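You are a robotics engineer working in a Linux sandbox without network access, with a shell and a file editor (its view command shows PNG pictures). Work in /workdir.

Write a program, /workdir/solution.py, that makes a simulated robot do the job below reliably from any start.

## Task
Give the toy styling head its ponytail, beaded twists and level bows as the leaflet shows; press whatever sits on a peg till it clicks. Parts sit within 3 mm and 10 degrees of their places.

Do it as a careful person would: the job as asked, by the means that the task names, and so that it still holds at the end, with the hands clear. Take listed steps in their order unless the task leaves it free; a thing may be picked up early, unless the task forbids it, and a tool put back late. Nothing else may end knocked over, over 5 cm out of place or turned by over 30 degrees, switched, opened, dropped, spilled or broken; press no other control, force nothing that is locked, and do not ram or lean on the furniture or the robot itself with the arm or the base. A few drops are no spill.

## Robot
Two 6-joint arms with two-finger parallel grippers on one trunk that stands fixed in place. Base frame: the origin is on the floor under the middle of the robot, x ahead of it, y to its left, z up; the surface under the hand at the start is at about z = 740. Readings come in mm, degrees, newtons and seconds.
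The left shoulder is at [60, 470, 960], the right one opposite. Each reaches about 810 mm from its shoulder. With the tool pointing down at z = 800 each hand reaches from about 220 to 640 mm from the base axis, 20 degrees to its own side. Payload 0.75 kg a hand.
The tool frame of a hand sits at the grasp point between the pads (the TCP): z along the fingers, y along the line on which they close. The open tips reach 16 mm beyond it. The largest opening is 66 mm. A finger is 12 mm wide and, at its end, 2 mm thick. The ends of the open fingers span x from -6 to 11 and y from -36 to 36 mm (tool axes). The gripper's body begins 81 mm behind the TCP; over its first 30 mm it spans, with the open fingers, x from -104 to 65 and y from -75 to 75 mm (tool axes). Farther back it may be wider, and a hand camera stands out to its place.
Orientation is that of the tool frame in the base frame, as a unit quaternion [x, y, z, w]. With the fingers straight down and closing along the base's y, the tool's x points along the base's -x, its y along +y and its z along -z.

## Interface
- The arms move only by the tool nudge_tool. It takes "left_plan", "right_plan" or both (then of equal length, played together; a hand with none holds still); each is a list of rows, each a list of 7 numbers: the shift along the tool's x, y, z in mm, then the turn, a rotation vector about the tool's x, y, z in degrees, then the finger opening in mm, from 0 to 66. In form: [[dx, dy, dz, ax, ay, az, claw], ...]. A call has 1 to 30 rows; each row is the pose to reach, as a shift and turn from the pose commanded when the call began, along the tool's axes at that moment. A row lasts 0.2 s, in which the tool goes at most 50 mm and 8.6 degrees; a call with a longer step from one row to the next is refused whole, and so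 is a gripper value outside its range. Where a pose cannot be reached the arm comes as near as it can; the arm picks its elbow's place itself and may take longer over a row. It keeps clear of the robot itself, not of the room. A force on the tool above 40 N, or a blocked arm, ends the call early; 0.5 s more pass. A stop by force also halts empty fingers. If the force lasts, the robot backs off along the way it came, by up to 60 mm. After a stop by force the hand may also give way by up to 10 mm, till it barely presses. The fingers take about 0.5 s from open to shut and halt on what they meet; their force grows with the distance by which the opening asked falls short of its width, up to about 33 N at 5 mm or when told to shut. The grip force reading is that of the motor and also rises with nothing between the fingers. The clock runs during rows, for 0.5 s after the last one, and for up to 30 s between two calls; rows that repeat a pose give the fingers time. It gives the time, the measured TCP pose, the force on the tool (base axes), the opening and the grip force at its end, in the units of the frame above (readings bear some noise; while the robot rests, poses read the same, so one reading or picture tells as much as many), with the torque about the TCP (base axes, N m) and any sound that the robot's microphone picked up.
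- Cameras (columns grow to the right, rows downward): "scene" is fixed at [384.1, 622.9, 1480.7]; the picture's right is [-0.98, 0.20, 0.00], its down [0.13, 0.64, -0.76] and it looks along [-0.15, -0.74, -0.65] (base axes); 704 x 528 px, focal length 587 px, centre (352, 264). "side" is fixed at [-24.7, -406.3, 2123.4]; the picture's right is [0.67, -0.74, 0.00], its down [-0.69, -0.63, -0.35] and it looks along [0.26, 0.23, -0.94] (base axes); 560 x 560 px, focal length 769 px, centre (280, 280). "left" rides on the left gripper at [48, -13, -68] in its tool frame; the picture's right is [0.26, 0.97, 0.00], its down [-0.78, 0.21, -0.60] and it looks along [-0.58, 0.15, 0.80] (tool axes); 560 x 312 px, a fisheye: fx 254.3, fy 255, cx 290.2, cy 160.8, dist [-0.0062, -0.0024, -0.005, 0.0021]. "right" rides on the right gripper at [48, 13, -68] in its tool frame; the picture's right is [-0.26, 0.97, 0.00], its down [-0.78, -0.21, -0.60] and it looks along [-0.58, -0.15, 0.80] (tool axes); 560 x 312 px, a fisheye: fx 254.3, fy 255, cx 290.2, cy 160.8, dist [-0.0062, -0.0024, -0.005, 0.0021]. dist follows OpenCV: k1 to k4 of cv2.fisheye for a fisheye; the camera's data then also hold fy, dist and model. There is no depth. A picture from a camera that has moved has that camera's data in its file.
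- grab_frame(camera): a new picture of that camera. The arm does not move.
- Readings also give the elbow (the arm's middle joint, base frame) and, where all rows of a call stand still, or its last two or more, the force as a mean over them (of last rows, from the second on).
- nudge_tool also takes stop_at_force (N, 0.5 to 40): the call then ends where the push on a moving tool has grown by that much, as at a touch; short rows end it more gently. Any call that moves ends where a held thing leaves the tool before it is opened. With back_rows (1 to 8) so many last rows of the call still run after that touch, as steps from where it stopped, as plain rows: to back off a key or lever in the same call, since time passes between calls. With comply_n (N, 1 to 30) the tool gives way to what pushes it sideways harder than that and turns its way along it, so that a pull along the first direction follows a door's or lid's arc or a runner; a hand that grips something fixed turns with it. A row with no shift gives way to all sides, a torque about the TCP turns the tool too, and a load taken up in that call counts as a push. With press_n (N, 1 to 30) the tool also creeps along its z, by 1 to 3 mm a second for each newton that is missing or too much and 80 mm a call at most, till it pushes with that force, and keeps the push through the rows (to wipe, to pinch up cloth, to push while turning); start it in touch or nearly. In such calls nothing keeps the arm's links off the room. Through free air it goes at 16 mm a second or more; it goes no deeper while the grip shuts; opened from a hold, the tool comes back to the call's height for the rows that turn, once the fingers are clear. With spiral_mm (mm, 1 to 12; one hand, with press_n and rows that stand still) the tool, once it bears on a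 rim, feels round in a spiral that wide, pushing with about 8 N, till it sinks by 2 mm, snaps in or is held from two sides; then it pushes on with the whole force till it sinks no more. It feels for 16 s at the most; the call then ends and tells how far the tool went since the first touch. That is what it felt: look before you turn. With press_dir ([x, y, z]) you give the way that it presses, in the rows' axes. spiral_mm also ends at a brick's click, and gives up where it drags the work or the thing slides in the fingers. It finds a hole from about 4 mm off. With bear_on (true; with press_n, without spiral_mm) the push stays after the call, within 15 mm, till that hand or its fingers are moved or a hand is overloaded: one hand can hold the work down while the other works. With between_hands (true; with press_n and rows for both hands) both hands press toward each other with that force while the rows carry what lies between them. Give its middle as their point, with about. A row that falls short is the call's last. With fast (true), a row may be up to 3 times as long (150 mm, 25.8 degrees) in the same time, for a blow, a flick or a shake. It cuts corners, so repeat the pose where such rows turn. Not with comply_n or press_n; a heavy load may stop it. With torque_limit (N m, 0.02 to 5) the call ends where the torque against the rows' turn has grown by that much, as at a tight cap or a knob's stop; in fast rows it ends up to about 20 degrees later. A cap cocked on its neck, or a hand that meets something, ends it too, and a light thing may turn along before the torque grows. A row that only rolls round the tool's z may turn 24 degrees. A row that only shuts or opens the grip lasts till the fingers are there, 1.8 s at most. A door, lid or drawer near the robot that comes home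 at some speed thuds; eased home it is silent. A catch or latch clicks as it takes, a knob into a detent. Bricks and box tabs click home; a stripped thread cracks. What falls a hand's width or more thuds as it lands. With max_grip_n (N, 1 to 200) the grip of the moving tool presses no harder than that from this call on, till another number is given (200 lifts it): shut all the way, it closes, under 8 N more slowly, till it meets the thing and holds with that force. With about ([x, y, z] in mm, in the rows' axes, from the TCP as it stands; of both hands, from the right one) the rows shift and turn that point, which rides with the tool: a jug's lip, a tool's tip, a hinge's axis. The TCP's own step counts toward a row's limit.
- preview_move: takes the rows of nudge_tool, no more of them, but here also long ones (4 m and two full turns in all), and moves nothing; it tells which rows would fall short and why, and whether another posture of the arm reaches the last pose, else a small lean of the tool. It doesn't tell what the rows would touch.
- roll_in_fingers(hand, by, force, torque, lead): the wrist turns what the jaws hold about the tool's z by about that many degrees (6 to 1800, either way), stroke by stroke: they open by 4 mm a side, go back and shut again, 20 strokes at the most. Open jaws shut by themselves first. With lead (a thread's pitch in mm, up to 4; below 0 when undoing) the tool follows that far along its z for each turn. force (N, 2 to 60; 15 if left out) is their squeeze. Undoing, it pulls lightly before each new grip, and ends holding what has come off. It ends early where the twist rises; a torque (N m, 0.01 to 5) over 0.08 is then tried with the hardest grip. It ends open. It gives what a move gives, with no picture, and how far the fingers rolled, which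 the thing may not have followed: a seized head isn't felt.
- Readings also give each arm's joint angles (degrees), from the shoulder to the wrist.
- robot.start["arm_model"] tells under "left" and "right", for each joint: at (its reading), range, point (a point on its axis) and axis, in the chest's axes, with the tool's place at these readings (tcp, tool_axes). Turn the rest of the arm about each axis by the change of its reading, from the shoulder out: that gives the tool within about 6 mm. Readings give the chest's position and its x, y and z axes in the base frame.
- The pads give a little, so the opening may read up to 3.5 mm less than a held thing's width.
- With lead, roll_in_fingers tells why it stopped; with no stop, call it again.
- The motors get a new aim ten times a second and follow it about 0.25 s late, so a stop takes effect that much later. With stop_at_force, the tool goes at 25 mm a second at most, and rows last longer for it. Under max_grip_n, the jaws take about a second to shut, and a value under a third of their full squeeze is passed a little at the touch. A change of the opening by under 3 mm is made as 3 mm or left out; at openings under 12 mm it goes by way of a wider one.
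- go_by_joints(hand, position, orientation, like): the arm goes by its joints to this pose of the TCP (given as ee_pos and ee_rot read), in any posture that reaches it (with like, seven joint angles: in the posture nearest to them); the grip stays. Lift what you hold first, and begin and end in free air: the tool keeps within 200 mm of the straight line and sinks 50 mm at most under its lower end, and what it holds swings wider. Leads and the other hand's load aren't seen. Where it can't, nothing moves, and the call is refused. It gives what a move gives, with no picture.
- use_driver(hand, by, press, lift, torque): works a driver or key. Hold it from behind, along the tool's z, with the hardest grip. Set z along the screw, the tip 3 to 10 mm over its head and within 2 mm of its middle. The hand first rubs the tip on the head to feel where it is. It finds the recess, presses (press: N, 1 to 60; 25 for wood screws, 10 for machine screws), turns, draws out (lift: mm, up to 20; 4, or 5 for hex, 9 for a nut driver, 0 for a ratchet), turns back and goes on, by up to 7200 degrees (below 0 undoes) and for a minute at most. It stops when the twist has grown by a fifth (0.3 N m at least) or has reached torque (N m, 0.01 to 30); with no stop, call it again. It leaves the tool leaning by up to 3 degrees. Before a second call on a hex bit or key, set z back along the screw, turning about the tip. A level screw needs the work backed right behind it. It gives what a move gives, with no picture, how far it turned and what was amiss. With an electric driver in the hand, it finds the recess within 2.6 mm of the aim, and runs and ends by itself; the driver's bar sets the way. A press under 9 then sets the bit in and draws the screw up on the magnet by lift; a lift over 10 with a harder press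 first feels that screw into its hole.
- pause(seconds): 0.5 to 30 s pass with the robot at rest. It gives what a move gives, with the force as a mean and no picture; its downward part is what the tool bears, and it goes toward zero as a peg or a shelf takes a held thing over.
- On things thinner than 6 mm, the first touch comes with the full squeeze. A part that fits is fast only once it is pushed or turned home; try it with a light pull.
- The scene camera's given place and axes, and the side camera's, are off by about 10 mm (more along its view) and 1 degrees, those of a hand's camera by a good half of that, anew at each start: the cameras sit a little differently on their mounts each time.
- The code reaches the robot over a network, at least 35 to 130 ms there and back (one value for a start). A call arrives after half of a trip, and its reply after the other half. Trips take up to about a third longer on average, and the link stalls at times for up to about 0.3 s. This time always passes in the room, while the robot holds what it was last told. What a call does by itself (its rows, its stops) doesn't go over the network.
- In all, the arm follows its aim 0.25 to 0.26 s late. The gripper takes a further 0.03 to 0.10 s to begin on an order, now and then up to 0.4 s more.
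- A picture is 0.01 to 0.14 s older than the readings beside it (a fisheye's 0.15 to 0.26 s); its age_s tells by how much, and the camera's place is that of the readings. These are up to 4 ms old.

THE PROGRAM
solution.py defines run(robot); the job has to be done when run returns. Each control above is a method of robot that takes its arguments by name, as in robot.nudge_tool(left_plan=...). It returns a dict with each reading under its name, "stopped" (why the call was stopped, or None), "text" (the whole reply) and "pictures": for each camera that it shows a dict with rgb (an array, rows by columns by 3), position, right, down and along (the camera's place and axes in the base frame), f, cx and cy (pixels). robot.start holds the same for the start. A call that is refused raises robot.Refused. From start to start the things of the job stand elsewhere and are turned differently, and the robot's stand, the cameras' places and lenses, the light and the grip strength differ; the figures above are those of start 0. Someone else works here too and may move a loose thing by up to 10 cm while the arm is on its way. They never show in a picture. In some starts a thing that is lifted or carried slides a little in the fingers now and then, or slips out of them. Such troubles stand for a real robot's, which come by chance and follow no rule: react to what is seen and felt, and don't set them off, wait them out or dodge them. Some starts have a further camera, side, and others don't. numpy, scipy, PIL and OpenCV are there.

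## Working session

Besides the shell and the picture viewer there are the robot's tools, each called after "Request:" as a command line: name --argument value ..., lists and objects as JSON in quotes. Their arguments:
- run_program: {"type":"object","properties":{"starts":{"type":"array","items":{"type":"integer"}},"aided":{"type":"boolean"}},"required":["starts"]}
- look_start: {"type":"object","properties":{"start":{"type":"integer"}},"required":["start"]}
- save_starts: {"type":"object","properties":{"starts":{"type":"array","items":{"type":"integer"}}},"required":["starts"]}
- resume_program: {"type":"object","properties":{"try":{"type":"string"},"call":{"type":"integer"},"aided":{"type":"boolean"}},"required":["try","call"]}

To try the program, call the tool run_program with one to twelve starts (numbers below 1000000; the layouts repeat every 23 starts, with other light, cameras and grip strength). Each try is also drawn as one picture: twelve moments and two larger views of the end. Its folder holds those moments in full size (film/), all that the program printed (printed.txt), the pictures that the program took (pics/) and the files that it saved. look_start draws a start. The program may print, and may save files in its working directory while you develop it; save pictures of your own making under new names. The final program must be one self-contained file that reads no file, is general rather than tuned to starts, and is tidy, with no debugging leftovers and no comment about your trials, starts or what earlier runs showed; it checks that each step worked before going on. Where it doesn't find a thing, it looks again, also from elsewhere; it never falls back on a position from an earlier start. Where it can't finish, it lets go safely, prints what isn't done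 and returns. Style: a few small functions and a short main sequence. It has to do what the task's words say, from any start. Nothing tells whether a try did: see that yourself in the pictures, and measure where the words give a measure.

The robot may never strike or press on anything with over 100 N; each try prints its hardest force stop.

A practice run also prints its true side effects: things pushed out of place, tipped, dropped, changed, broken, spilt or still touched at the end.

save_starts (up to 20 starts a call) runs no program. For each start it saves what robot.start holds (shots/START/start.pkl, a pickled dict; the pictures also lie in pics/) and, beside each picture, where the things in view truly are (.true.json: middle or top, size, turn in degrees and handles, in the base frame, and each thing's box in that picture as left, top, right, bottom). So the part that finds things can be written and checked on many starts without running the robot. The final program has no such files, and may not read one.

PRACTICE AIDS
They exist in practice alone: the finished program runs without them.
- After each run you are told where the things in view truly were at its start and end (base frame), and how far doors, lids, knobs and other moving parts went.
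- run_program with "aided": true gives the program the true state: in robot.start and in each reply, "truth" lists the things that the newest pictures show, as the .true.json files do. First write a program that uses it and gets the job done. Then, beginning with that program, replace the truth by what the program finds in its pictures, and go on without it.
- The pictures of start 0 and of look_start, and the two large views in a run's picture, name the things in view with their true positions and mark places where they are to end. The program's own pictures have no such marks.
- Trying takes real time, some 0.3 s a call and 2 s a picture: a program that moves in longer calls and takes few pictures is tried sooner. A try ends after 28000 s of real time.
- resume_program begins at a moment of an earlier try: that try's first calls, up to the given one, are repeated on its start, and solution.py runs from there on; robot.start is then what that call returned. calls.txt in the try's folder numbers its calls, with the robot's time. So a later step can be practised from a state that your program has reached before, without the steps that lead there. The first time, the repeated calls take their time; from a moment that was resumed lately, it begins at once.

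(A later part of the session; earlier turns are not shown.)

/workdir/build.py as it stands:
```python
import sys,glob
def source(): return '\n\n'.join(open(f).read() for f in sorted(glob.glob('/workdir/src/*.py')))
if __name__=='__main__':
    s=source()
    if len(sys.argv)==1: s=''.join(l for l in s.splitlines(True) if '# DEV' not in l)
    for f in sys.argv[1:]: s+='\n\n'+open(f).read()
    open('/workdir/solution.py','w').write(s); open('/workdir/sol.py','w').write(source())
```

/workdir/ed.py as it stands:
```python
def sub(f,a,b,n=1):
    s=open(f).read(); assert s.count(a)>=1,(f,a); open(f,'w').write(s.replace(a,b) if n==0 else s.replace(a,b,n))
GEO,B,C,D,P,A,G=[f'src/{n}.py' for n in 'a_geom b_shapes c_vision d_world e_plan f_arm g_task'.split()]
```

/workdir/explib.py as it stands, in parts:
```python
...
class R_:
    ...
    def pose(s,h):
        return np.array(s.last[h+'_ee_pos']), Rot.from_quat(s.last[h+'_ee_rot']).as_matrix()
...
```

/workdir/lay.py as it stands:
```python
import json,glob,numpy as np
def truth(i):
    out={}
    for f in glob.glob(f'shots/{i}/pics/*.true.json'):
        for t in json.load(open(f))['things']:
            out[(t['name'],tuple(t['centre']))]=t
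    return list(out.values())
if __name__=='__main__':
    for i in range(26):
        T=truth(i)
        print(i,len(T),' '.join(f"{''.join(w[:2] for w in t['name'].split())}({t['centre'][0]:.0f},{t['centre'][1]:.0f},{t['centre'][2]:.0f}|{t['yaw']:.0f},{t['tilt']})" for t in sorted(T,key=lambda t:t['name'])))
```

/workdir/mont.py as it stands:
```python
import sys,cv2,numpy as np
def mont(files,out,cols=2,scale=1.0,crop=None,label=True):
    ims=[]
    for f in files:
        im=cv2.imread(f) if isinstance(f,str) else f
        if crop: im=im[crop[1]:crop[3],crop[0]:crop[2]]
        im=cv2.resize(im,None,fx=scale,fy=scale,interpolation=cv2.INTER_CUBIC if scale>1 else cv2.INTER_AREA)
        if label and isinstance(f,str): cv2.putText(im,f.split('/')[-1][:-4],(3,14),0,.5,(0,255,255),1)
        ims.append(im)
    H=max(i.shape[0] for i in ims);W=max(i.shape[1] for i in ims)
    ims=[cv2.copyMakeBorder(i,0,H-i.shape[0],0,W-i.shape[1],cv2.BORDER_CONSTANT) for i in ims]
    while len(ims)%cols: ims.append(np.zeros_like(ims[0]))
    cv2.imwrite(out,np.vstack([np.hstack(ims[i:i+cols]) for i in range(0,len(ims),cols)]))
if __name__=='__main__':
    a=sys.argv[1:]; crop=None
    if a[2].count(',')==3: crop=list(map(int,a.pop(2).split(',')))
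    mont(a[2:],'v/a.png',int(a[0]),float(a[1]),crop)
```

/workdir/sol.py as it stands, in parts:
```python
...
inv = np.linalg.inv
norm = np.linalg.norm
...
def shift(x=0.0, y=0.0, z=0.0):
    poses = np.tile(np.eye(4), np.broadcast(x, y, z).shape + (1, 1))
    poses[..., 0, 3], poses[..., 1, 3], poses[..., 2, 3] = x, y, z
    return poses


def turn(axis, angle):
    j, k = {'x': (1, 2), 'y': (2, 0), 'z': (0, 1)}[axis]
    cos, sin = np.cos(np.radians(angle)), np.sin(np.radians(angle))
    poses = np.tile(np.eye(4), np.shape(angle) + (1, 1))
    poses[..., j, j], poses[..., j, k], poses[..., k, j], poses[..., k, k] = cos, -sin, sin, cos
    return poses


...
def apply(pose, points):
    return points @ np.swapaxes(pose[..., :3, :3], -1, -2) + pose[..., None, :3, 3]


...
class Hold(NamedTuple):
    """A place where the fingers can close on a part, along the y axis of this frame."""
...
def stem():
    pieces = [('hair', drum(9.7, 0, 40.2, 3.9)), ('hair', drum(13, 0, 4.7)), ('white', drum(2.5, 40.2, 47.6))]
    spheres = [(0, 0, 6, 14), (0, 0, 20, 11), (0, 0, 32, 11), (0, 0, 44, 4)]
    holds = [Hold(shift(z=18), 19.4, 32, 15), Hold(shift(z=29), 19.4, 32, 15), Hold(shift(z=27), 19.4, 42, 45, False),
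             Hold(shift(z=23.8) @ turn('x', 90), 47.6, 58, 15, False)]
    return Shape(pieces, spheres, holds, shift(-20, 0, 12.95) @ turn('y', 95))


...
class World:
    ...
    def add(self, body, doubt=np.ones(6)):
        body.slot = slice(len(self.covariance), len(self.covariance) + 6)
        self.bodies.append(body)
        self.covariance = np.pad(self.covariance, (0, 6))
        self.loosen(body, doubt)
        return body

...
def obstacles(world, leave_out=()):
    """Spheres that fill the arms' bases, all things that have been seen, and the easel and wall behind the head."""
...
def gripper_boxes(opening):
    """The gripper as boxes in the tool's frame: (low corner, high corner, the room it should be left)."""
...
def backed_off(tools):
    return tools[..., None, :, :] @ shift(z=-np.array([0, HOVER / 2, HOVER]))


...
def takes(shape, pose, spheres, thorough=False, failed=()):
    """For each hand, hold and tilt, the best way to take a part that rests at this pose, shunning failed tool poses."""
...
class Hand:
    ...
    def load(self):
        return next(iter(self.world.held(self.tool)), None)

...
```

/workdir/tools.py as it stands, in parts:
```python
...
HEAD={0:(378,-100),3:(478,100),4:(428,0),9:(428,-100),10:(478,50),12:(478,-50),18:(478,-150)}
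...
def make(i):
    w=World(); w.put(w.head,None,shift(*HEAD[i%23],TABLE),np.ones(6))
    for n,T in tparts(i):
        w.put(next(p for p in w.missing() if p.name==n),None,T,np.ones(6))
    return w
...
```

```bash
cd /workdir && cat > t26.py <<'E'
from tools import *
w=make(3); part=w.parts[0]; tw=[p for p in w.parts if p.name=='pink twist'][0]; puff=w.parts[3]
def best(part,leave):
    T=takes(part.shape,part.pose,obstacles(w,[part]+leave),True); k=min(T,key=lambda k:T[k].cost); return k,T[k]
for leave in ([],[tw],[puff],[p for p in w.parts]):
    k,t=best(part,leave); print([p.name for p in leave][:2],k,round(t.cost,1))
k,t=best(part,[]); tools=backed_off(part.pose@t.tool); sp=obstacles(w,[part])
for lo,hi,room in gripper_boxes(t.hold.opening):
    c=apply(inv(tools),sp[:,:3]); d=norm(np.clip(c,lo,hi)-c,axis=-1)-room-sp[:,3]; i=np.unravel_index(d.argmin(),d.shape)
    if d.min()<8: print(lo,hi,d.min().round(1),i[0],(sp[i[1]]-np.r_[w.head.pose[:3,3],0]).round())
print('twist first',*best(tw,[])[:1],best(tw,[])[1].cost)
E
python3 t26.py
```

```text
[] ('right', 3, -90) 10.6
['pink twist'] ('right', 3, -90) 10.6
['puff'] ('right', 3, -60) 7.6
['stem', 'scrunchie'] ('right', 3, -60) 7.6
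(-2.5, 29.0, 12) (8, 32.5, 16) -2.0 0 [ 15. -57.   4.   9.]
(-4.5, 29.0, 6) (10, 34.7, 12) -1.0 0 [  0. -59.   4.   9.]
(-7.5, 29.0, -6) (12.5, 39.7, 6) 0.6 0 [  0. -72.   0.  12.]
(-18, 29.0, -34) (24, 54.0, -22) 7.3 0 [ 0.  0. 96. 62.]
(-18, -54.0, -34) (24, -29.0, -22) 7.0 0 [ 100. -150.   20.   27.]
(-23, 29.0, -70) (30, 65.0, -34) 1.3 0 [ 0.  0. 96. 62.]
(-23, -65.0, -70) (30, -29.0, -34) -2.0 0 [ 100. -150.   20.   27.]
twist first ('left', 0, -140) inf
```

```bash
cd /workdir && python3 - <<'E'
from tools import *
import json
out={}
for f in sorted(glob.glob('shots/*/pics/*.true.json')+glob.glob('shots/*/*.true.json')):
    i=int(f.split('/')[1]); J=json.load(open(f)); J=J if isinstance(J,list) else next(v for v in J.values() if isinstance(v,list))
    for t in J:
        if 'leaflet' in t['name']: out.setdefault(i,set()).add((t['centre'][0]-HEAD[i%23][0],t['centre'][1]-HEAD[i%23][1],t['centre'][2],t['yaw'],*t['size']))
for i in sorted(out): print(i,out[i])
from ed import *
sub(B,'''             Hold(shift(z=23.8) @ turn('x', 90), 47.6, 58, 15, False)]''','''             Hold(shift(z=23.8) @ turn('x', 90), 47.6, 58, 15, False),
             Hold(shift(13.8, 0, 20.1) @ turn('x', 90), 40.2, 49, 15, False, (90,))]''')
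E
python3 t26.py | head -4; python3 t25.py 3 stem | tail -n 2
```

```text
14 {(253.0, -135.0, 873.0, -90.0, 420.0, 193.0, 265.0)}
15 {(259.0, -126.0, 873.0, -90.0, 420.0, 193.0, 265.0)}
17 {(238.0, -122.0, 873.0, -93.0, 420.0, 193.0, 265.0)}
18 {(259.0, -126.0, 873.0, -90.0, 420.0, 193.0, 265.0)}
22 {(240.0, -109.0, 873.0, -93.0, 420.0, 193.0, 265.0)}
23 {(257.0, -136.0, 873.0, -90.0, 420.0, 193.0, 265.0)}
[] ('right', 4, 90) 4.1
['pink twist'] ('right', 4, 90) 4.1
['puff'] ('right', 4, 90) 3.6
['stem', 'scrunchie'] ('right', 4, 90) 3.6
  4 left room -43.9 tilt 90 skew 7 pad 0 strain 5.6 z [ 0.02 -0.27 -0.96] y [-0.99  0.12 -0.05] [ 40.  68.  32.  12.  69. 120.]
  4 right room 4.0 tilt 90 skew -11 pad 0 strain 0.7 z [ 0.2   0.5  -0.85] y [-0.92  0.4   0.02] [ 43.  61.  52.  21.  39. -36.]
```

```bash
cd /workdir && wc -l src/* && cat src/a_geom.py src/b_shapes.py
```

```text
  127 src/a_geom.py
  159 src/b_shapes.py
  169 src/c_vision.py
  278 src/d_world.py
  201 src/e_plan.py
  188 src/f_arm.py
  266 src/g_task.py
 1388 total
"""Dress the toy styling head as its leaflet shows.

The hand cameras find the head and the parts by their outlines. One Kalman filter keeps their poses
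together with the errors of the arms, so that a held part can be lined up with its pin by sight.
Poses are 4 x 4 matrices; lengths are in mm, angles in degrees.
"""
from contextlib import suppress
from itertools import product
from typing import NamedTuple

import cv2
import numpy as np
from scipy.spatial.transform import Rotation

TABLE = 740.0
UP = np.array([0.0, 0.0, 1.0])
RAD = np.pi / 180
inv = np.linalg.inv
norm = np.linalg.norm


class Setback(Exception):
    """Something went wrong that another try may mend."""


class Stuck(Exception):
    """A step cannot be finished."""


# ---------------------------------------------------------------- poses

def unit(v):
    return np.asarray(v, float) / (norm(v, axis=-1, keepdims=True) + 1e-12)


def shift(x=0.0, y=0.0, z=0.0):
    poses = np.tile(np.eye(4), np.broadcast(x, y, z).shape + (1, 1))
    poses[..., 0, 3], poses[..., 1, 3], poses[..., 2, 3] = x, y, z
    return poses


def turn(axis, angle):
    j, k = {'x': (1, 2), 'y': (2, 0), 'z': (0, 1)}[axis]
    cos, sin = np.cos(np.radians(angle)), np.sin(np.radians(angle))
    poses = np.tile(np.eye(4), np.shape(angle) + (1, 1))
    poses[..., j, j], poses[..., j, k], poses[..., k, j], poses[..., k, k] = cos, -sin, sin, cos
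    return poses


def frame(origin, z, x):
    """The pose at origin with this z axis, and its x axis as near to x as can be."""
    z = unit(z)
    y = unit(np.cross(z, x))
    return np.r_[np.c_[np.cross(y, z), y, z, origin], [[0, 0, 0, 1]]]


def to_pose(vector):
    pose = shift(*vector[:3])
    pose[:3, :3] = Rotation.from_rotvec(vector[3:], degrees=True).as_matrix()
    return pose


def to_vector(pose):
    return np.r_[pose[:3, 3], Rotation.from_matrix(pose[:3, :3]).as_rotvec(degrees=True)]


def apply(pose, points):
    return points @ np.swapaxes(pose[..., :3, :3], -1, -2) + pose[..., None, :3, 3]


def adjoint(pose):
    """Carries a small shift and turn from the pose's own axes to those it is given in."""
    axes = pose[:3, :3]
    return np.block([[axes, RAD * np.cross(pose[:3, 3], axes.T).T], [np.zeros((3, 3)), axes]])


# ---------------------------------------------------------------- arm kinematics

SIDES = {'left': -1, 'right': 1}
LOWEST = np.array([-30, -60, 32, -168, 15, -170])
HIGHEST = np.array([120, 69, 165, 168, 121, 170])


def links(side, q):
    """The frames after each joint, and that of the tool, for joint angles q."""
    q = np.moveaxis(q, -1, 0)
    frames = [shift(60, -470 * side, 960) @ turn('z', side * q[0])]
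    for move in (turn('y', q[1]), shift(59.5, 0, 300) @ turn('y', q[2]), shift(z=300) @ turn('z', side * q[3]),
                 turn('y', q[4]), turn('z', side * q[5]), shift(z=199.7)):
        frames.append(frames[-1] @ move)
    return frames


def forward(side, q):
    return links(side, q)[-1]


def jacobian(side, q):
    """How the tool moves, in its own axes, for a degree of each joint."""
    *frames, tool = links(side, q)
    return np.array([adjoint(inv(tool) @ link)[:, column] * sign for link, column, sign
                     in zip(frames, (5, 4, 4, 5, 4, 5), (side, 1, 1, side, 1, side))]).T


def inverse(side, tool):
    """Joint angles for a tool pose; the elbow is straight where the pose is out of reach."""
    x, y, z = np.moveaxis(tool[..., :3, 3] - 199.7 * tool[..., :3, 2] - [60, -470 * side, 960], -1, 0)
    upper, crank = np.hypot(59.5, 300), np.arctan2(59.5, 300)
    bend = np.arccos(np.clip((x * x + y * y + z * z - upper ** 2 - 300 ** 2) / (600 * upper), -1, 1))
    lean = np.arctan2(np.hypot(x, y), z) - np.arctan2(300 * np.sin(bend), upper + 300 * np.cos(bend))
    swing = np.arctan2(y, x)
    wrist = turn('y', -(lean + bend) / RAD) @ turn('z', -swing / RAD) @ tool
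    return np.stack([side * swing, lean - crank, bend + crank,
                     side * np.arctan2(wrist[..., 1, 2], wrist[..., 0, 2]),
                     np.arccos(np.clip(wrist[..., 2, 2], -1, 1)),
                     side * np.arctan2(wrist[..., 2, 1], -wrist[..., 2, 0])], -1) / RAD


def gravity(side, q):
    """The torque of the arm's own weight on each joint, N m."""
    *frames, tool = links(side, q)
    masses = [(1, 0.9, frames[1] @ [30, 0, 150, 1]), (2, 0.9, frames[2] @ [0, 0, 150, 1]),
              (4, 0.3, tool @ [0, 0, -133, 1]), (5, 0.6, tool @ [-20, 0, -100, 1])]
    axes = [link[:3, column] * sign for link, column, sign
            in zip(frames, (2, 1, 1, 2, 1, 2), (side, 1, 1, side, 1, side))]
    return np.array([sum(mass * np.cross(UP, at[:3] - frames[j][:3, 3]) @ axes[j]
                         for link, mass, at in masses if link >= j) for j in range(6)]) * 9.81e-3
# ---------------------------------------------------------------- shapes

def corners(x, y, z):
    return np.array(list(product(x, y, z)), float)


def lathe(profile, sides=40):
    around = np.arange(sides) * 2 * np.pi / sides
    return np.concatenate([np.c_[r * np.cos(around), r * np.sin(around), np.full(sides, z)] for z, r in profile])


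def drum(radius, bottom, top, edge=0.5, sides=40):
    arc = [(edge * (1 - np.sin(a)), radius - edge * (1 - np.cos(a))) for a in np.linspace(0, np.pi / 2, 4)]
    return lathe([(bottom + z, r) for z, r in arc] + [(top - z, r) for z, r in arc], sides)


def ball(radius, height, sides=40):
    """A ball with its middle at this height, cut off at z = 0."""
    arc = np.linspace(-np.arcsin(min(height / radius, 1)), np.pi / 2, sides // 2 + 1)
    return lathe([(height + radius * np.sin(a), radius * np.cos(a)) for a in arc], sides)


class Hold(NamedTuple):
    """A place where the fingers can close on a part, along the y axis of this frame."""
    place: np.ndarray
    width: float
    opening: float      # of the fingers before they close
    skew: float         # how far askew they may close
    firm: bool = True   # whether the part can be pressed home so, or only be moved
    tilts: tuple = ()   # the only tilts of the tool that suit it, if not all do


class Shape(NamedTuple):
    """A part, with its origin at the mouth of its hole and z along the hole."""
    pieces: list                    # convex pieces: (colour, points)
    spheres: list                   # the room it takes up: (x, y, z, radius)
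    holds: list = []
    rest: np.ndarray = np.eye(4)    # how it lies on the mat
    round: bool = True              # whether any turn about z is as good as another
    ball: bool = False              # whether the fingers fail to set it square as they close

    @property
    def lies(self):
        return self.rest[2, 2] < 0.5


def upright_holds(height, width):
    return [Hold(shift(z=height), width, width + 12, 8), Hold(shift(z=height), width, width + 6, 21, False)]


def bead(colour):
    """The side of a white bead takes on the colour of the mat, so its lit top is looked for as well."""
    top = [('lit', lathe([(14.1, 9.7), (15, 8.8), (15.3, 7.6)]))] if colour == 'white' else []
    return Shape(top + [(colour, drum(10, 0, 15.3, 2.4))], [(0, 0, 7.6, 11)], upright_holds(8.5, 20))


def bobble(colour):
    return Shape([(colour, ball(12.06, 9.4))], [(0, 0, 9.4, 12)], upright_holds(9.4, 24), ball=True)


def hoop(colour, radius, height, edge):
    spheres = [(*p, height / 2 + 1) for p in lathe([(height / 2, radius - height / 2)], 8)]
    return Shape([(colour, drum(radius, 0, height, edge))], spheres, upright_holds(height / 2 + 1, 2 * radius))


def twist(colour):
    pieces = [(colour, drum(10.2, 0, 18.2, 1.7)), ('hair', drum(3.9, 18.2, 50.2)), ('white', drum(2.56, 50.2, 59.8))]
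    spheres = [(0, 0, 9, 12)] + [(0, 0, z, 5) for z in (24, 32, 40, 48, 56)]
    holds = [Hold(shift(z=10.5), 20.4, 32, 15), Hold(shift(z=9), 20.4, 34, 57, False)]
    holds += [Hold(shift(z=z), 7.8, 30, 51, False) for z in (34, 46)]
    holds += [Hold(shift(15.5, 0, 9.1) @ turn('x', 90), 18.2, 28, 15, False, (90,))]
    return Shape(pieces, spheres, holds, shift(-20, 0, 10.2) @ turn('y', 90))


def stem():
    pieces = [('hair', drum(9.7, 0, 40.2, 3.9)), ('hair', drum(13, 0, 4.7)), ('white', drum(2.5, 40.2, 47.6))]
    spheres = [(0, 0, 6, 14), (0, 0, 20, 11), (0, 0, 32, 11), (0, 0, 44, 4)]
    holds = [Hold(shift(z=18), 19.4, 32, 15), Hold(shift(z=29), 19.4, 32, 15), Hold(shift(z=27), 19.4, 42, 45, False),
             Hold(shift(z=23.8) @ turn('x', 90), 47.6, 58, 15, False),
             Hold(shift(13.8, 0, 20.1) @ turn('x', 90), 40.2, 49, 15, False, (90,))]
    return Shape(pieces, spheres, holds, shift(-20, 0, 12.95) @ turn('y', 95))


def bow():
    wing = np.concatenate([drum(3.6, 0, 12, 1, 16) + [x, y, 0] for x, y in ((4.9, 15.4), (-4.9, 15.4), (0.5, 5), (-0.5, 5))])
    pieces = [('green', drum(6.3, 0, 15.4, 1.5)), ('green', wing), ('green', wing * [1, -1, 1])]
    holds = [Hold(shift(z=7), 38, 50, 0)] + [Hold(shift(z=7) @ turn('z', spin), 17, 36, 12, False) for spin in (60, 90, 120)]
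    return Shape(pieces, [(0, y, 7, 9) for y in (-12, 0, 12)], holds, round=False)


def peg(x, z, azimuth, elevation, distance):
    """The seat of a peg on the head: z along the pin, y level."""
    return shift(x, 0, z) @ turn('z', azimuth) @ turn('y', 90 - elevation) @ shift(z=distance)


CROWN = shift(0.4, 0, 163.2)
PINK_PEG, BLUE_PEG = (peg(1.6, 105.7, azimuth, 40.5, 56.7) for azimuth in (80.9, -80.9))
LEFT_PEG, RIGHT_PEG = (peg(-5.7, 103, azimuth, 33.9, 56.45) for azimuth in (141.9, -141.9))


def styling_head():
    """The head, with its origin on the table and its face toward -x."""
    pieces = [('hair', (ball(1, 1, 64) - UP) * [61.6, 56.7, 64.5] + [0.5, 0, 96.1]),
              ('lilac', drum(67.3, -4, 11, 4, 64)), (None, drum(22, 10, 60))]
    spheres = [(0, 0, 96, 61.5), (0, 0, 25, 30), (-58, 0, 80, 10)] + [(*p, 9) for p in lathe([(4, 59)], 24)]
    for side in (1, -1):
        pieces += [(None, ball(14, 88, 12) + [0, 50 * side, 0]), (None, drum(14, 0, 5, sides=8) + [0, 68 * side, 0])]
        spheres += [(0, 50 * side, 88, 14), (0, 72 * side, 0, 12)]
    for colour, seat, radius in (('hair', CROWN, 11.9), ('pink', PINK_PEG, 8.9), ('blue', BLUE_PEG, 8.9),
                                 ('green', LEFT_PEG, 6.9), ('green', RIGHT_PEG, 6.9)):
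        pieces += [(colour, apply(seat, drum(radius, -3.8, 0))), (colour, apply(seat, drum(2.9, 0, 8.2, 0.8)))]
        spheres.append((*(seat @ [0, 0, 3, 1])[:3], 6))
    return Shape(pieces, spheres, rest=shift(z=0.8), round=False)


SHAPES = {'head': styling_head(), 'stem': stem(), 'bow': bow(),
          'scrunchie': hoop('pink', 22.5, 14.6, 5.6), 'ring': hoop('yellow', 16.65, 12, 3.2),
          'puff': Shape([('hair', ball(27, 20))], [(0, 0, 20, 27)], upright_holds(20, 54), ball=True),
          'pink twist': twist('pink'), 'blue twist': twist('blue'),
          'white bead': bead('white'), 'purple bead': bead('purple'),
          'pink bobble': bobble('pink'), 'blue bobble': bobble('blue')}


class Step(NamedTuple):
    part: str
    onto: str
    seat: np.ndarray    # the part's place on what carries it
    travel: float       # from the tip of the pin down to the seat
    clicks: bool


STEPS = [Step('stem', 'head', CROWN, 8.2, True),
         Step('scrunchie', 'stem', shift(z=4.7), 42.9, False),
         Step('ring', 'stem', shift(z=19.3), 28.3, False),
         Step('puff', 'stem', shift(z=40.2), 7.4, True),
         Step('pink twist', 'head', PINK_PEG, 8.2, True),
         Step('blue twist', 'head', BLUE_PEG, 8.2, True),
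         Step('white bead', 'pink twist', shift(z=18.2), 41.6, False),
         Step('white bead', 'blue twist', shift(z=18.2), 41.6, False),
         Step('purple bead', 'pink twist', shift(z=33.5), 26.3, False),
         Step('purple bead', 'blue twist', shift(z=33.5), 26.3, False),
         Step('pink bobble', 'pink twist', shift(z=52), 8.2, True),
         Step('blue bobble', 'blue twist', shift(z=52), 8.2, True),
         Step('bow', 'head', LEFT_PEG, 8.2, True),
         Step('bow', 'head', RIGHT_PEG, 8.2, True)]


def finger_pieces(gap, side):
    """A finger in the tool's frame: the tip, whose outline is exact, and what hides the view behind it."""
    tip = np.r_[corners((-2.22, 7.62), (-0.13, 1.77), [16]), corners((-14.65, 15.11), (3.13, 16.53), [-20])]
    rear = [np.r_[corners((-9.5, 15.5), (-0.6, 17), [-16]), corners((-19, 10), (-0.6, 14), [-62])],
            np.r_[corners((5, 15.5), (6, 17), [-16]), corners((5, 24), (12, 32), [-50])],
            apply(shift(17, 0, -56) @ turn('x', -90), lathe([(5.5, 11.5), (32, 11.5)], 12))]
    return [(colour, (points + [0, gap / 2, 0]) * [1, side, 1])
            for colour, points in [('dark', tip)] + [(None, points) for points in rear]]


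def camera_mount(side):
    return frame([47, 12 * side, -67.5], [-0.5768, -0.153 * side, 0.8024], [-0.2565 * side, 0.9665, 0])
```

```bash
cd /workdir && cat src/c_vision.py
```

```text
# ---------------------------------------------------------------- pictures

HUES = {'blue': (211, 20, 0.36), 'green': (176, 18, 0.38), 'pink': (322, 28, 0.24),     # hue, its spread,
        'purple': (259, 20, 0.36), 'yellow': (59, 17, 0.38), 'lilac': (253, 28, 0.13)}  # least saturation
CONTRAST = np.array([[0.25, 0.25, 0.25], [0.7, -0.7, 0], [-0.4, -0.4, 0.8]], np.float32)


def ramp(value, zero, one):
    return np.clip((value - zero) / (one - zero), 0, 1)


def colour_maps(rgb):
    """For each colour, how surely each pixel has it."""
    smooth = cv2.GaussianBlur(rgb.astype(np.float32), (0, 0), 0.7)
    hue, saturation, value = cv2.split(cv2.cvtColor(smooth, cv2.COLOR_RGB2HSV))
    red, green, blue = cv2.split(smooth)
    maps = {name: ramp(abs((hue - middle + 180) % 360 - 180), spread + 4, spread - 4)
            * ramp(saturation, least - 0.05, least + 0.05) * ramp(value * saturation, 14, 26)
            for name, (middle, spread, least) in HUES.items()}
    greenness = (green - (red + blue) / 2) / (green + 10)
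    bright = float(np.percentile(value, 80))
    maps['mat'] = ramp(greenness, 0.07, 0.11) * ramp(value, 45, 70) * (1 - maps['green'])
    maps['dark'] = ramp(value, 0.62 * bright, 0.5 * bright) * (1 - maps['mat']) * ramp(value * saturation, 45, 30)
    maps['white'] = ramp(greenness, 0.11, 0.07) * ramp(value, 0.45 * bright, 0.6 * bright) * ramp(saturation, 0.27, 0.2)
    maps['lit'] = 1.35 * maps['white']
    coolness, mat = (green - red) / (green + 10), maps['mat'] > 0.9     # sets shadows on the mat apart from hair
    maps['hair'] = maps['dark'] * ramp(coolness / max(float(np.median(coolness[mat])) if mat.sum() > 2000 else 0.2, 0.1), 0.85, 0.55)
    return maps


def sample(image, pixels):
    return cv2.remap(image, pixels.astype(np.float32), None, cv2.INTER_LINEAR, borderMode=cv2.BORDER_REPLICATE)


class Picture:
    """A picture of a hand's fisheye camera."""

    def __init__(self, shot):
        self.maps = colour_maps(shot['rgb'])
        self.contrast = shot['rgb'].astype(np.float32) @ CONTRAST.T
        self.size = np.array(shot['rgb'].shape[1::-1])
        self.focal, self.centre = np.array([shot['f'], shot['fy']]), np.array([shot['cx'], shot['cy']])
        self.lens = np.r_[shot['dist'][::-1], 1]

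    def project(self, points):
        aside = norm(points[..., :2], axis=-1, keepdims=True) + 1e-9
        angle = np.arctan2(aside, points[..., 2:])
        return self.centre + self.focal * points[..., :2] / aside * angle * np.polyval(self.lens, angle ** 2)

    def slope(self, points):
        """How the pixels of these points move with them: n x 2 x 3."""
        return np.stack([self.project(points + d) - self.project(points - d) for d in np.eye(3) / 20], -1) * 10

    def ray(self, pixel):
        aside = (pixel - self.centre) / self.focal
        angle = norm(aside) / np.polyval(self.lens, norm(aside) ** 2)
        return np.r_[np.sin(angle) * unit(aside), np.cos(angle)]

    def shows(self, pixels, border=5):
        inside = ((pixels > border) & (pixels < self.size - 1 - border)).all(-1)
        return inside & (norm(pixels - self.centre, axis=-1) < 267 - border)


class Outline(NamedTuple):
    """Points on the outline of one piece."""
    colour: str
    points: np.ndarray      # in the camera's frame
    pixels: np.ndarray
    normals: np.ndarray     # outward, in the picture
    probe: float            # how many pixels to either side the colour is looked for

    def only(self, keep):
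        return self._replace(points=self.points[keep], pixels=self.pixels[keep], normals=self.normals[keep])


def outline_of(picture, colour, points):
    """The whole outline of a convex piece, given in the camera's frame; None if it is out of sight."""
    middle = points.mean(0)
    facing = points @ frame(middle, middle, [1, 0.01, 0.02])[:3, :3]
    if middle[2] < 10 or facing[:, 2].min() < 2:
        return None
    flat = (facing[:, :2] / facing[:, 2:] * picture.focal).astype(np.float32)
    hull = cv2.convexHull(flat, returnPoints=False)[:, 0]
    hull = np.r_[hull, hull[0]]
    along = np.r_[0, np.cumsum(norm(np.diff(flat[hull], axis=0), axis=1))]
    stops = np.linspace(0, along[-1], int(np.clip(along[-1] / 3, 12, 120)), endpoint=False)
    rim = np.stack([np.interp(stops, along, c) for c in points[hull].T], 1)
    pixels = picture.project(rim)
    normals = unit(np.roll(pixels, -1, 0) - np.roll(pixels, 1, 0))[:, ::-1] * [1, -1]
    thickness = 4 * cv2.contourArea(flat[hull]) / along[-1]
    return Outline(colour, rim, pixels, normals, np.clip(thickness / 8, 1.5, 5))


def count(outlines):
    return sum(len(o.pixels) for o in outlines)


def fill(image, outline, value):
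    cv2.fillPoly(image, [np.round(outline.pixels * 16).astype(np.int32)], value, shift=4)


def visible_parts(picture, outlines, hidden):
    """Cuts each outline down to where no nearer piece hides it and another colour lies beside it."""
    order = np.argsort([-norm(o.points, axis=1).mean() for o in outlines])
    ranks = np.zeros(picture.size[::-1], np.int32)
    for rank, k in enumerate(order, 1):
        fill(ranks, outlines[k], rank)
    ranks[hidden > 0] = len(order) + 1
    colours = np.array([''] + [outlines[k].colour or '' for k in order] + [''])
    cut = list(outlines)
    for rank, k in enumerate(order, 1):
        o = outlines[k]
        across = o.pixels + o.normals * np.array([-2.5, -1.5, 1.5, 3.5])[:, None, None]
        found = ranks[tuple(np.clip(np.round(across).astype(int), 0, picture.size - 1).T[::-1])]
        alike = colours[found] == o.colour
        keep = (alike & (found <= rank))[:, :2].all(1) & (~alike & (found < rank))[:, 2:].all(1)
        cut[k] = o.only(keep & picture.shows(o.pixels))
    return cut


def best_shift(picture, outlines, spread):
    """The shift, within this covariance, at which the outlines fit the colours best, and that fit (0 to 1).

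    A fit stays low where hair is lacking, for only its hair tells a twist from a bobble.
    """
    steps = 1.5 * np.arange(-32, 33)
    shifts = np.stack(np.meshgrid(steps, steps), -1).reshape(-1, 2)
    surprise = np.einsum('ni,ij,nj->n', shifts, inv(spread + np.eye(2)), shifts) / 12
    shifts, surprise = shifts[surprise < 1], surprise[surprise < 1]
    fit, limit = 0, 1
    for o in outlines:
        inside, outside = (sample(picture.maps[o.colour], o.pixels + shifts[:, None] + k * o.probe * o.normals) for k in (-1, 1))
        fit += np.maximum(inside - outside, 0).sum(1)
        if o.colour == 'hair' and len(o.pixels) >= 8:
            limit = np.minimum(limit, inside.mean(1) + 0.25)
    fit = np.minimum(fit / count(outlines), limit)
    best = np.argmax(fit - 0.15 * surprise)
    return shifts[best], fit[best]


def find_edges(picture, outline, offset, reach):
    """How far along its normal the true edge lies from each outline point, and where one was found at all."""
    steps = np.arange(-reach - 4, reach + 4.01, 0.5)
    lines = outline.pixels[:, None] + offset + outline.normals[:, None] * steps[:, None]
    beside = [lines + k * outline.normals[:, None, ::-1] * [1, -1] for k in (-1, 0, 1)]
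    colour, contrast = (sum(sample(image, at) for at in beside) / 3
                        for image in (picture.maps[outline.colour], picture.contrast))
    total, k, rows = np.cumsum(colour, 1), np.arange(8, len(steps) - 8), np.arange(len(lines))
    drop = (total[:, k - 2] - total[:, k - 7] - total[:, k + 6] + total[:, k + 1]) / 5
    best = np.argmax(drop - 0.25 * abs(steps[k]) / max(reach, 3), 1)
    edge = steps[k[best]]
    for _ in range(2):
        middle = np.clip(np.round((edge - steps[0]) * 2).astype(int), 6, len(steps) - 7)
        window = contrast[rows[:, None], middle[:, None] + np.arange(-6, 7)]
        outer = window[:, -3:].mean(1, keepdims=True)
        change = window[:, :3].mean(1, keepdims=True) - outer
        strength = (change ** 2).sum(2) + 1e-6
        inside = np.clip(((window[:, 2:-2] - outer) * change).sum(2) / strength, -0.1, 1.1)
        edge = steps[middle] + (inside.sum(1) - 4.5) / 2
    found = (drop[rows, best] > 0.55) & (strength[:, 0] > 18 ** 2) & (abs(edge) <= reach + 0.5)
    return edge + outline.normals @ offset, found


def blobs(picture, colour, hidden):
    """The middle and the area of each patch of this colour."""
    mask = cv2.morphologyEx(((picture.maps[colour] > 0.5) & (hidden == 0)).astype(np.uint8), cv2.MORPH_OPEN, np.ones((2, 2)))
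    contours, _ = cv2.findContours(mask, cv2.RETR_LIST, cv2.CHAIN_APPROX_SIMPLE)
    moments = [cv2.moments(c) for c in contours if cv2.contourArea(c, True) < -25]
    return [(np.array([m['m10'], m['m01']]) / m['m00'] - 0.5, m['m00']) for m in moments]
```

```bash
cd /workdir && cat src/d_world.py
```

```text
# ---------------------------------------------------------------- what is where

SEEN = 0.45                     # the least fit of an outline that counts as a sighting
MOVED = [25, 25, 0, 0, 0, 15]   # the doubt about a part that may have been moved on the mat
SLID = [3, 0.3, 3, 1, 8, 1]     # and about one that may have slid in the fingers


class Body:
    """A frame whose pose in its parent's frame (None: the room) is uncertain."""

    def __init__(self, name, parent=None, pose=np.eye(4)):
        self.name, self.parent, self.pose = name, parent, pose
        self.shape = SHAPES.get(name)
        self.pieces = self.shape.pieces if self.shape else []
        self.slot = None        # its six rows of the covariance
        self.known = False      # whether it is thought to be at its pose
        self.fit = None         # how well the last picture bore that out; None if it was not in view
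        self.in_view = 0.0      # how much of its outline that picture could show

    def local(self):
        return self.pose, np.eye(6)

    def correct(self, change):
        self.pose = self.pose @ to_pose(change)

    def place(self):
        return self.local()[0] if self.parent is None else self.parent.place() @ self.local()[0]

    def sensitivity(self, size):
        """How the errors of all bodies move this one, in its own axes."""
        pose, own = self.local()
        rows = np.zeros((6, size)) if self.parent is None else adjoint(inv(pose)) @ self.parent.sensitivity(size)
        rows[:, self.slot] += own
        return rows


class Joints(Body):
    """An arm, whose joints stand at their readings plus unknown offsets."""

    def __init__(self, side):
        super().__init__('joints')
        self.side, self.reading, self.offsets = side, np.zeros(6), np.zeros(6)

    def local(self):
        q = self.reading + self.offsets
        return forward(self.side, q), jacobian(self.side, q)

    def correct(self, change):
        self.offsets = self.offsets + change


class World:
    """An iterated Kalman filter over all bodies."""

    def __init__(self):
        self.bodies, self.covariance = [], np.zeros((0, 0))
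        self.things = [self.add(Body(name)) for name in ['head'] + [step.part for step in STEPS]]
        self.head, *self.parts = self.things

    def add(self, body, doubt=np.ones(6)):
        body.slot = slice(len(self.covariance), len(self.covariance) + 6)
        self.bodies.append(body)
        self.covariance = np.pad(self.covariance, (0, 6))
        self.loosen(body, doubt)
        return body

    def loosen(self, body, doubt, axes=np.eye(4)):
        """Adds doubt about three shifts and three turns; axes is the body's pose in the frame they refer to."""
        scale = np.kron(np.eye(2), axes[:3, :3].T) * doubt
        self.covariance[body.slot, body.slot] += scale @ scale.T

    def fade(self, body, share):
        self.covariance[body.slot] *= share
        self.covariance[:, body.slot] *= share

    def put(self, body, parent, pose, doubt):
        """Starts a body afresh; the doubt is along the parent's axes."""
        body.parent, body.pose, body.known = parent, pose, True
        self.fade(body, 0)
        self.loosen(body, doubt, pose)

    def lose(self, part):
        part.parent, part.known = None, False

    def missing(self):
        return [body for body in self.things if not body.known]

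    def held(self, holder):
        return [part for part in self.parts if part.known and part.parent is holder]

    def view(self, camera, picture, bodies):
        """The visible outlines of these (body, pose) pairs and of the hand's fingers, and what the fingers hide."""
        hidden, rear = np.zeros((2, *picture.size[::-1]), np.uint8)
        eye = inv(camera.place())
        tips = outlines_at(picture, eye, [(finger, finger.place()) for finger in camera.fingers])
        for _, o in tips:
            fill(hidden, o, 1)
            if not o.colour:
                fill(rear, o, 1)
        hidden, outlines = cv2.dilate(hidden, np.ones((3, 3))), {}
        for pairs, mask in (([(finger, o) for finger, o in tips if o.colour], cv2.dilate(rear, np.ones((7, 7)))),
                            (outlines_at(picture, eye, bodies), hidden)):
            for (body, _), o in zip(pairs, visible_parts(picture, [o for _, o in pairs], mask)):
                if o.colour and len(o.pixels) >= 3:
                    outlines.setdefault(body, []).append(o)
        return outlines, hidden

    def observe(self, camera, picture, movable=None):
        """Corrects all poses by one picture. movable is a body that may have shifted, and its doubt if so."""
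        size = len(self.covariance)
        spread, moved = self.covariance, np.zeros(size)
        for reach in (5, 3, 2):
            outlines, _ = self.view(camera, picture, [(b, b.place()) for b in self.things if b.known])
            eye, eye_rows, evidence = inv(camera.place()), camera.sensitivity(size), []
            for body in self.bodies:
                body.fit = None
                if count(outlines.get(body, [])) < 8 or (body in camera.fingers and self.held(camera.parent)):
                    continue
                seen_at = eye @ body.place()
                whole = outline_of(picture, None, apply(seen_at, np.concatenate([points for _, points in body.pieces])))
                body.in_view = count(outlines[body]) / len(whole.pixels) if whole else 0
                rows = body.sensitivity(size) - adjoint(inv(seen_at)) @ eye_rows
                middle = np.concatenate([o.points for o in outlines[body]]).mean(0, keepdims=True)
                drift = np.concatenate([edge_slopes(picture, seen_at, middle, n[None]) for n in np.eye(2)]) @ rows
                offset, body.fit = best_shift(picture, outlines[body], drift @ spread @ drift.T)
                if movable and body is movable[0] and reach == 5:
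                    offset = self.follow(*movable, picture, outlines[body], drift, offset)
                if body.fit > (0.8 if body in camera.fingers else 0.3 if body.parent else SEEN):
                    evidence += [(rows, *e) for o in outlines[body] for e in edge_evidence(picture, seen_at, o, offset, reach)]
            change, spread = solve(evidence, inv(self.covariance), moved, reach)
            moved += change
            for body in self.bodies:
                body.correct(change[body.slot])
        self.covariance = (spread + spread.T) / 2

    def follow(self, body, doubt, picture, outlines, drift, offset):
        """Looks farther afield for a body, and lets it go there if it fits clearly better."""
        before = self.covariance.copy()
        self.loosen(body, doubt, body.pose)
        farther, fit = best_shift(picture, outlines, drift @ self.covariance @ drift.T)
        if fit > body.fit + 0.08:
            body.fit = fit
            return farther
        self.covariance = before
        return offset

    def swivel(self, camera, picture, part):
        """Lets a held part turn about the line between the fingers if it fits clearly better so."""
        def fit(pose):
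            outlines = self.view(camera, picture, [(part, part.parent.place() @ pose)])[0].get(part, [])
            return best_shift(picture, outlines, 25 * np.eye(2))[1] if count(outlines) > 20 else 0

        pads, present = shift(2.7, 0, 10), fit(part.pose)
        if present < 0.6:
            best = max(pads @ turn('y', np.arange(-60, 61, 6)) @ inv(pads) @ part.pose, key=fit)
            print('   swivel', round(present, 2), round(fit(best), 2), to_vector(best @ inv(part.pose))[4].round())  # DEV
            if fit(best) > max(present + 0.15, 0.6):
                self.put(part, part.parent, best, SLID)

    def discover(self, camera, picture):
        """Looks anew for what is missing, and for loose parts that fit badly. Tells whether it found any."""
        doubtful = [p for p in self.parts if p.parent is None and p.fit is not None and p.fit < 0.85 and p.in_view > 0.75]
        for part in doubtful:
            part.known = part.fit > SEEN or norm((part.pose - camera.place())[:3, 3]) > 330
        wanted = sorted(self.missing() + [p for p in doubtful if p.known], key=lambda b: (b is not self.head, not b.shape.lies))
        return any([self.find(camera, picture, body) for body in wanted])

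    def find(self, camera, picture, body):
        _, hidden = self.view(camera, picture, [])
        guesses = [guess_pose(picture, camera.place(), hidden, body, pixel, area)
                   for pixel, area in blobs(picture, body.pieces[0][0], hidden)]
        for fit, pose in sorted(filter(None, guesses), key=lambda guess: -guess[0]):
            rivals = [p for p in self.parts if p.known and p.parent is None and p is not body and overlap(p, body, pose)]
            if body.known and (fit < body.fit + 0.1 or (body.fit > SEEN and norm((pose - body.pose)[:3, 3]) > 60)):
                continue
            if not all((body.shape.lies and not rival.shape.lies) or (rival.shape.lies == body.shape.lies and fit > (rival.fit or 1) + 0.1)
                       for rival in rivals):
                continue
            if self.on_mat(camera, picture, body, pose):
                for rival in rivals:
                    rival.known = False
                self.put(body, None, pose, [12, 12, 0.2, 0.2, 0.2, 8 if body.shape.lies or not body.shape.round else 0.1])
                return True
        return False

    def on_mat(self, camera, picture, body, pose):
        """Whether a body at this pose would stand clear of the head, with the mat round it."""
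        fixed = [(b, b.place()) for b in self.things if b.known and (b.parent or b not in self.parts)]
        alone, among = (self.view(camera, picture, others + [(body, pose)])[0].get(body, []) for others in ([], fixed))
        if count(among) <= 0.7 * count(alone):
            return False
        around = np.concatenate([o.pixels + (o.probe + 2) * o.normals for o in among])
        return sample(picture.maps['mat'], around[None]).mean() > (0.3 if body is self.head else 0.6)


def outlines_at(picture, eye, bodies):
    pairs = [(body, outline_of(picture, c, apply(eye @ pose, p))) for body, pose in bodies for c, p in body.pieces]
    return [(body, o) for body, o in pairs if o]


def guess_pose(picture, eye, hidden, body, pixel, area):
    """How well the body, at rest on the table, can explain a patch of its colour, and at what pose; or None."""
    key = apply(body.shape.rest, body.pieces[0][1])
    centre = (key.min(0) + key.max(0)) / 2

    def resting(pixel, yaw):
        ray = eye[:3, :3] @ picture.ray(pixel)
        spot = eye[:3, 3] + ray * (TABLE + centre[2] - eye[2, 3]) / min(ray[2], -0.1)
        return shift(*spot) @ turn('z', yaw) @ shift(*-centre) @ body.shape.rest

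    pose = resting(pixel, 0)
    whole = outline_of(picture, None, apply(inv(eye) @ pose, body.pieces[0][1]))
    if not (whole and 150 < pose[0, 3] < 720 and abs(pose[1, 3]) < 560):
        return None
    expected = cv2.contourArea(whole.pixels.astype(np.float32))
    if not 0.45 < area / expected < (4.5 if body.name in ('bow', 'white bead') else 1.7):
        return None
    best = 0, 0, 0, 0
    for yaw in range(0, 360, 10) if body.shape.lies else range(0, 180, 15) if body.name == 'bow' else [0]:
        outlines = [outline_of(picture, c, apply(inv(eye) @ resting(pixel, yaw), p)) for c, p in body.pieces if c]
        if all(outlines):
            clear = share_in_view(picture, outlines, hidden)
            outlines = [o for o in visible_parts(picture, outlines, hidden) if len(o.pixels)]
            if count([o for o in outlines if o.colour == 'hair' or not body.shape.lies]) >= 8:
                offset, fit = best_shift(picture, outlines, np.eye(2) * max(area, expected) / 150)
                best = max(best, (fit * clear, clear, yaw, offset), key=lambda guess: guess[0])
    fit, clear, yaw, offset = best
    return (fit, resting(pixel + offset, yaw)) if fit > 0.55 and clear > 0.75 + 0.15 * body.shape.lies else None


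def share_in_view(picture, outlines, hidden):
    pixels = np.concatenate([o.pixels for o in outlines])
    return (picture.shows(pixels) & (sample(hidden, pixels[None])[0] == 0)).mean()


def spheres_of(body, pose):
    spheres = np.array(body.shape.spheres, float)
    return np.c_[apply(pose, spheres[:, :3]), spheres[:, 3]]


def overlap(body, other, other_pose):
    a, b = spheres_of(body, body.place())[:, None], spheres_of(other, other_pose)
    return (norm(a[..., :3] - b[:, :3], axis=-1) < 0.8 * (a[..., 3] + b[:, 3])).any()


def edge_slopes(picture, seen_at, points, normals):
    """How far these points move along these normals of the picture when their body shifts or turns."""
    push = np.einsum('ni,nij->nj', normals, picture.slope(points)) @ seen_at[:3, :3]
    return np.c_[push, RAD * np.cross(apply(inv(seen_at), points), push)]


def edge_evidence(picture, seen_at, outline, offset, reach):
    """The edges found along an outline, with the errors they share: a swelling and a shift of the whole piece."""
    misses, found = find_edges(picture, outline, offset, reach)
    if found.sum() < 3:
        return []
    o = outline.only(found)
    shared = 0.15 + 0.1 * picture.focal[0] / norm(o.points, axis=1).mean() + 0.002 * len(outline.pixels)
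    return [(edge_slopes(picture, seen_at, o.points, o.normals), misses[found],
             np.c_[np.full(len(o.pixels), 1.5), o.normals] * shared)]


def solve(evidence, prior, moved, reach):
    """The change of all poses that best fits the edges, paying little heed to stray ones, and its covariance."""
    change = None
    for tolerance in (None, reach / 2, reach / 3, reach / 3):
        information, pull = prior.copy(), -prior @ moved
        for rows, slopes, misses, shared in evidence:
            weights = np.full(len(misses), min(4.0, 120 / len(misses)))
            if tolerance:
                weights /= 1 + ((misses - slopes @ (rows @ change)) / tolerance) ** 2
            terms = np.c_[slopes, misses, shared]
            sums = terms.T @ (terms * weights[:, None])
            sums = sums[:7, :7] - sums[:7, 7:] @ inv(np.eye(3) + sums[7:, 7:]) @ sums[7:, :7]
            information += rows.T @ sums[:6, :6] @ rows
            pull += rows.T @ sums[:6, 6]
        change = np.linalg.solve(information, pull)
    return change, inv(information)
```

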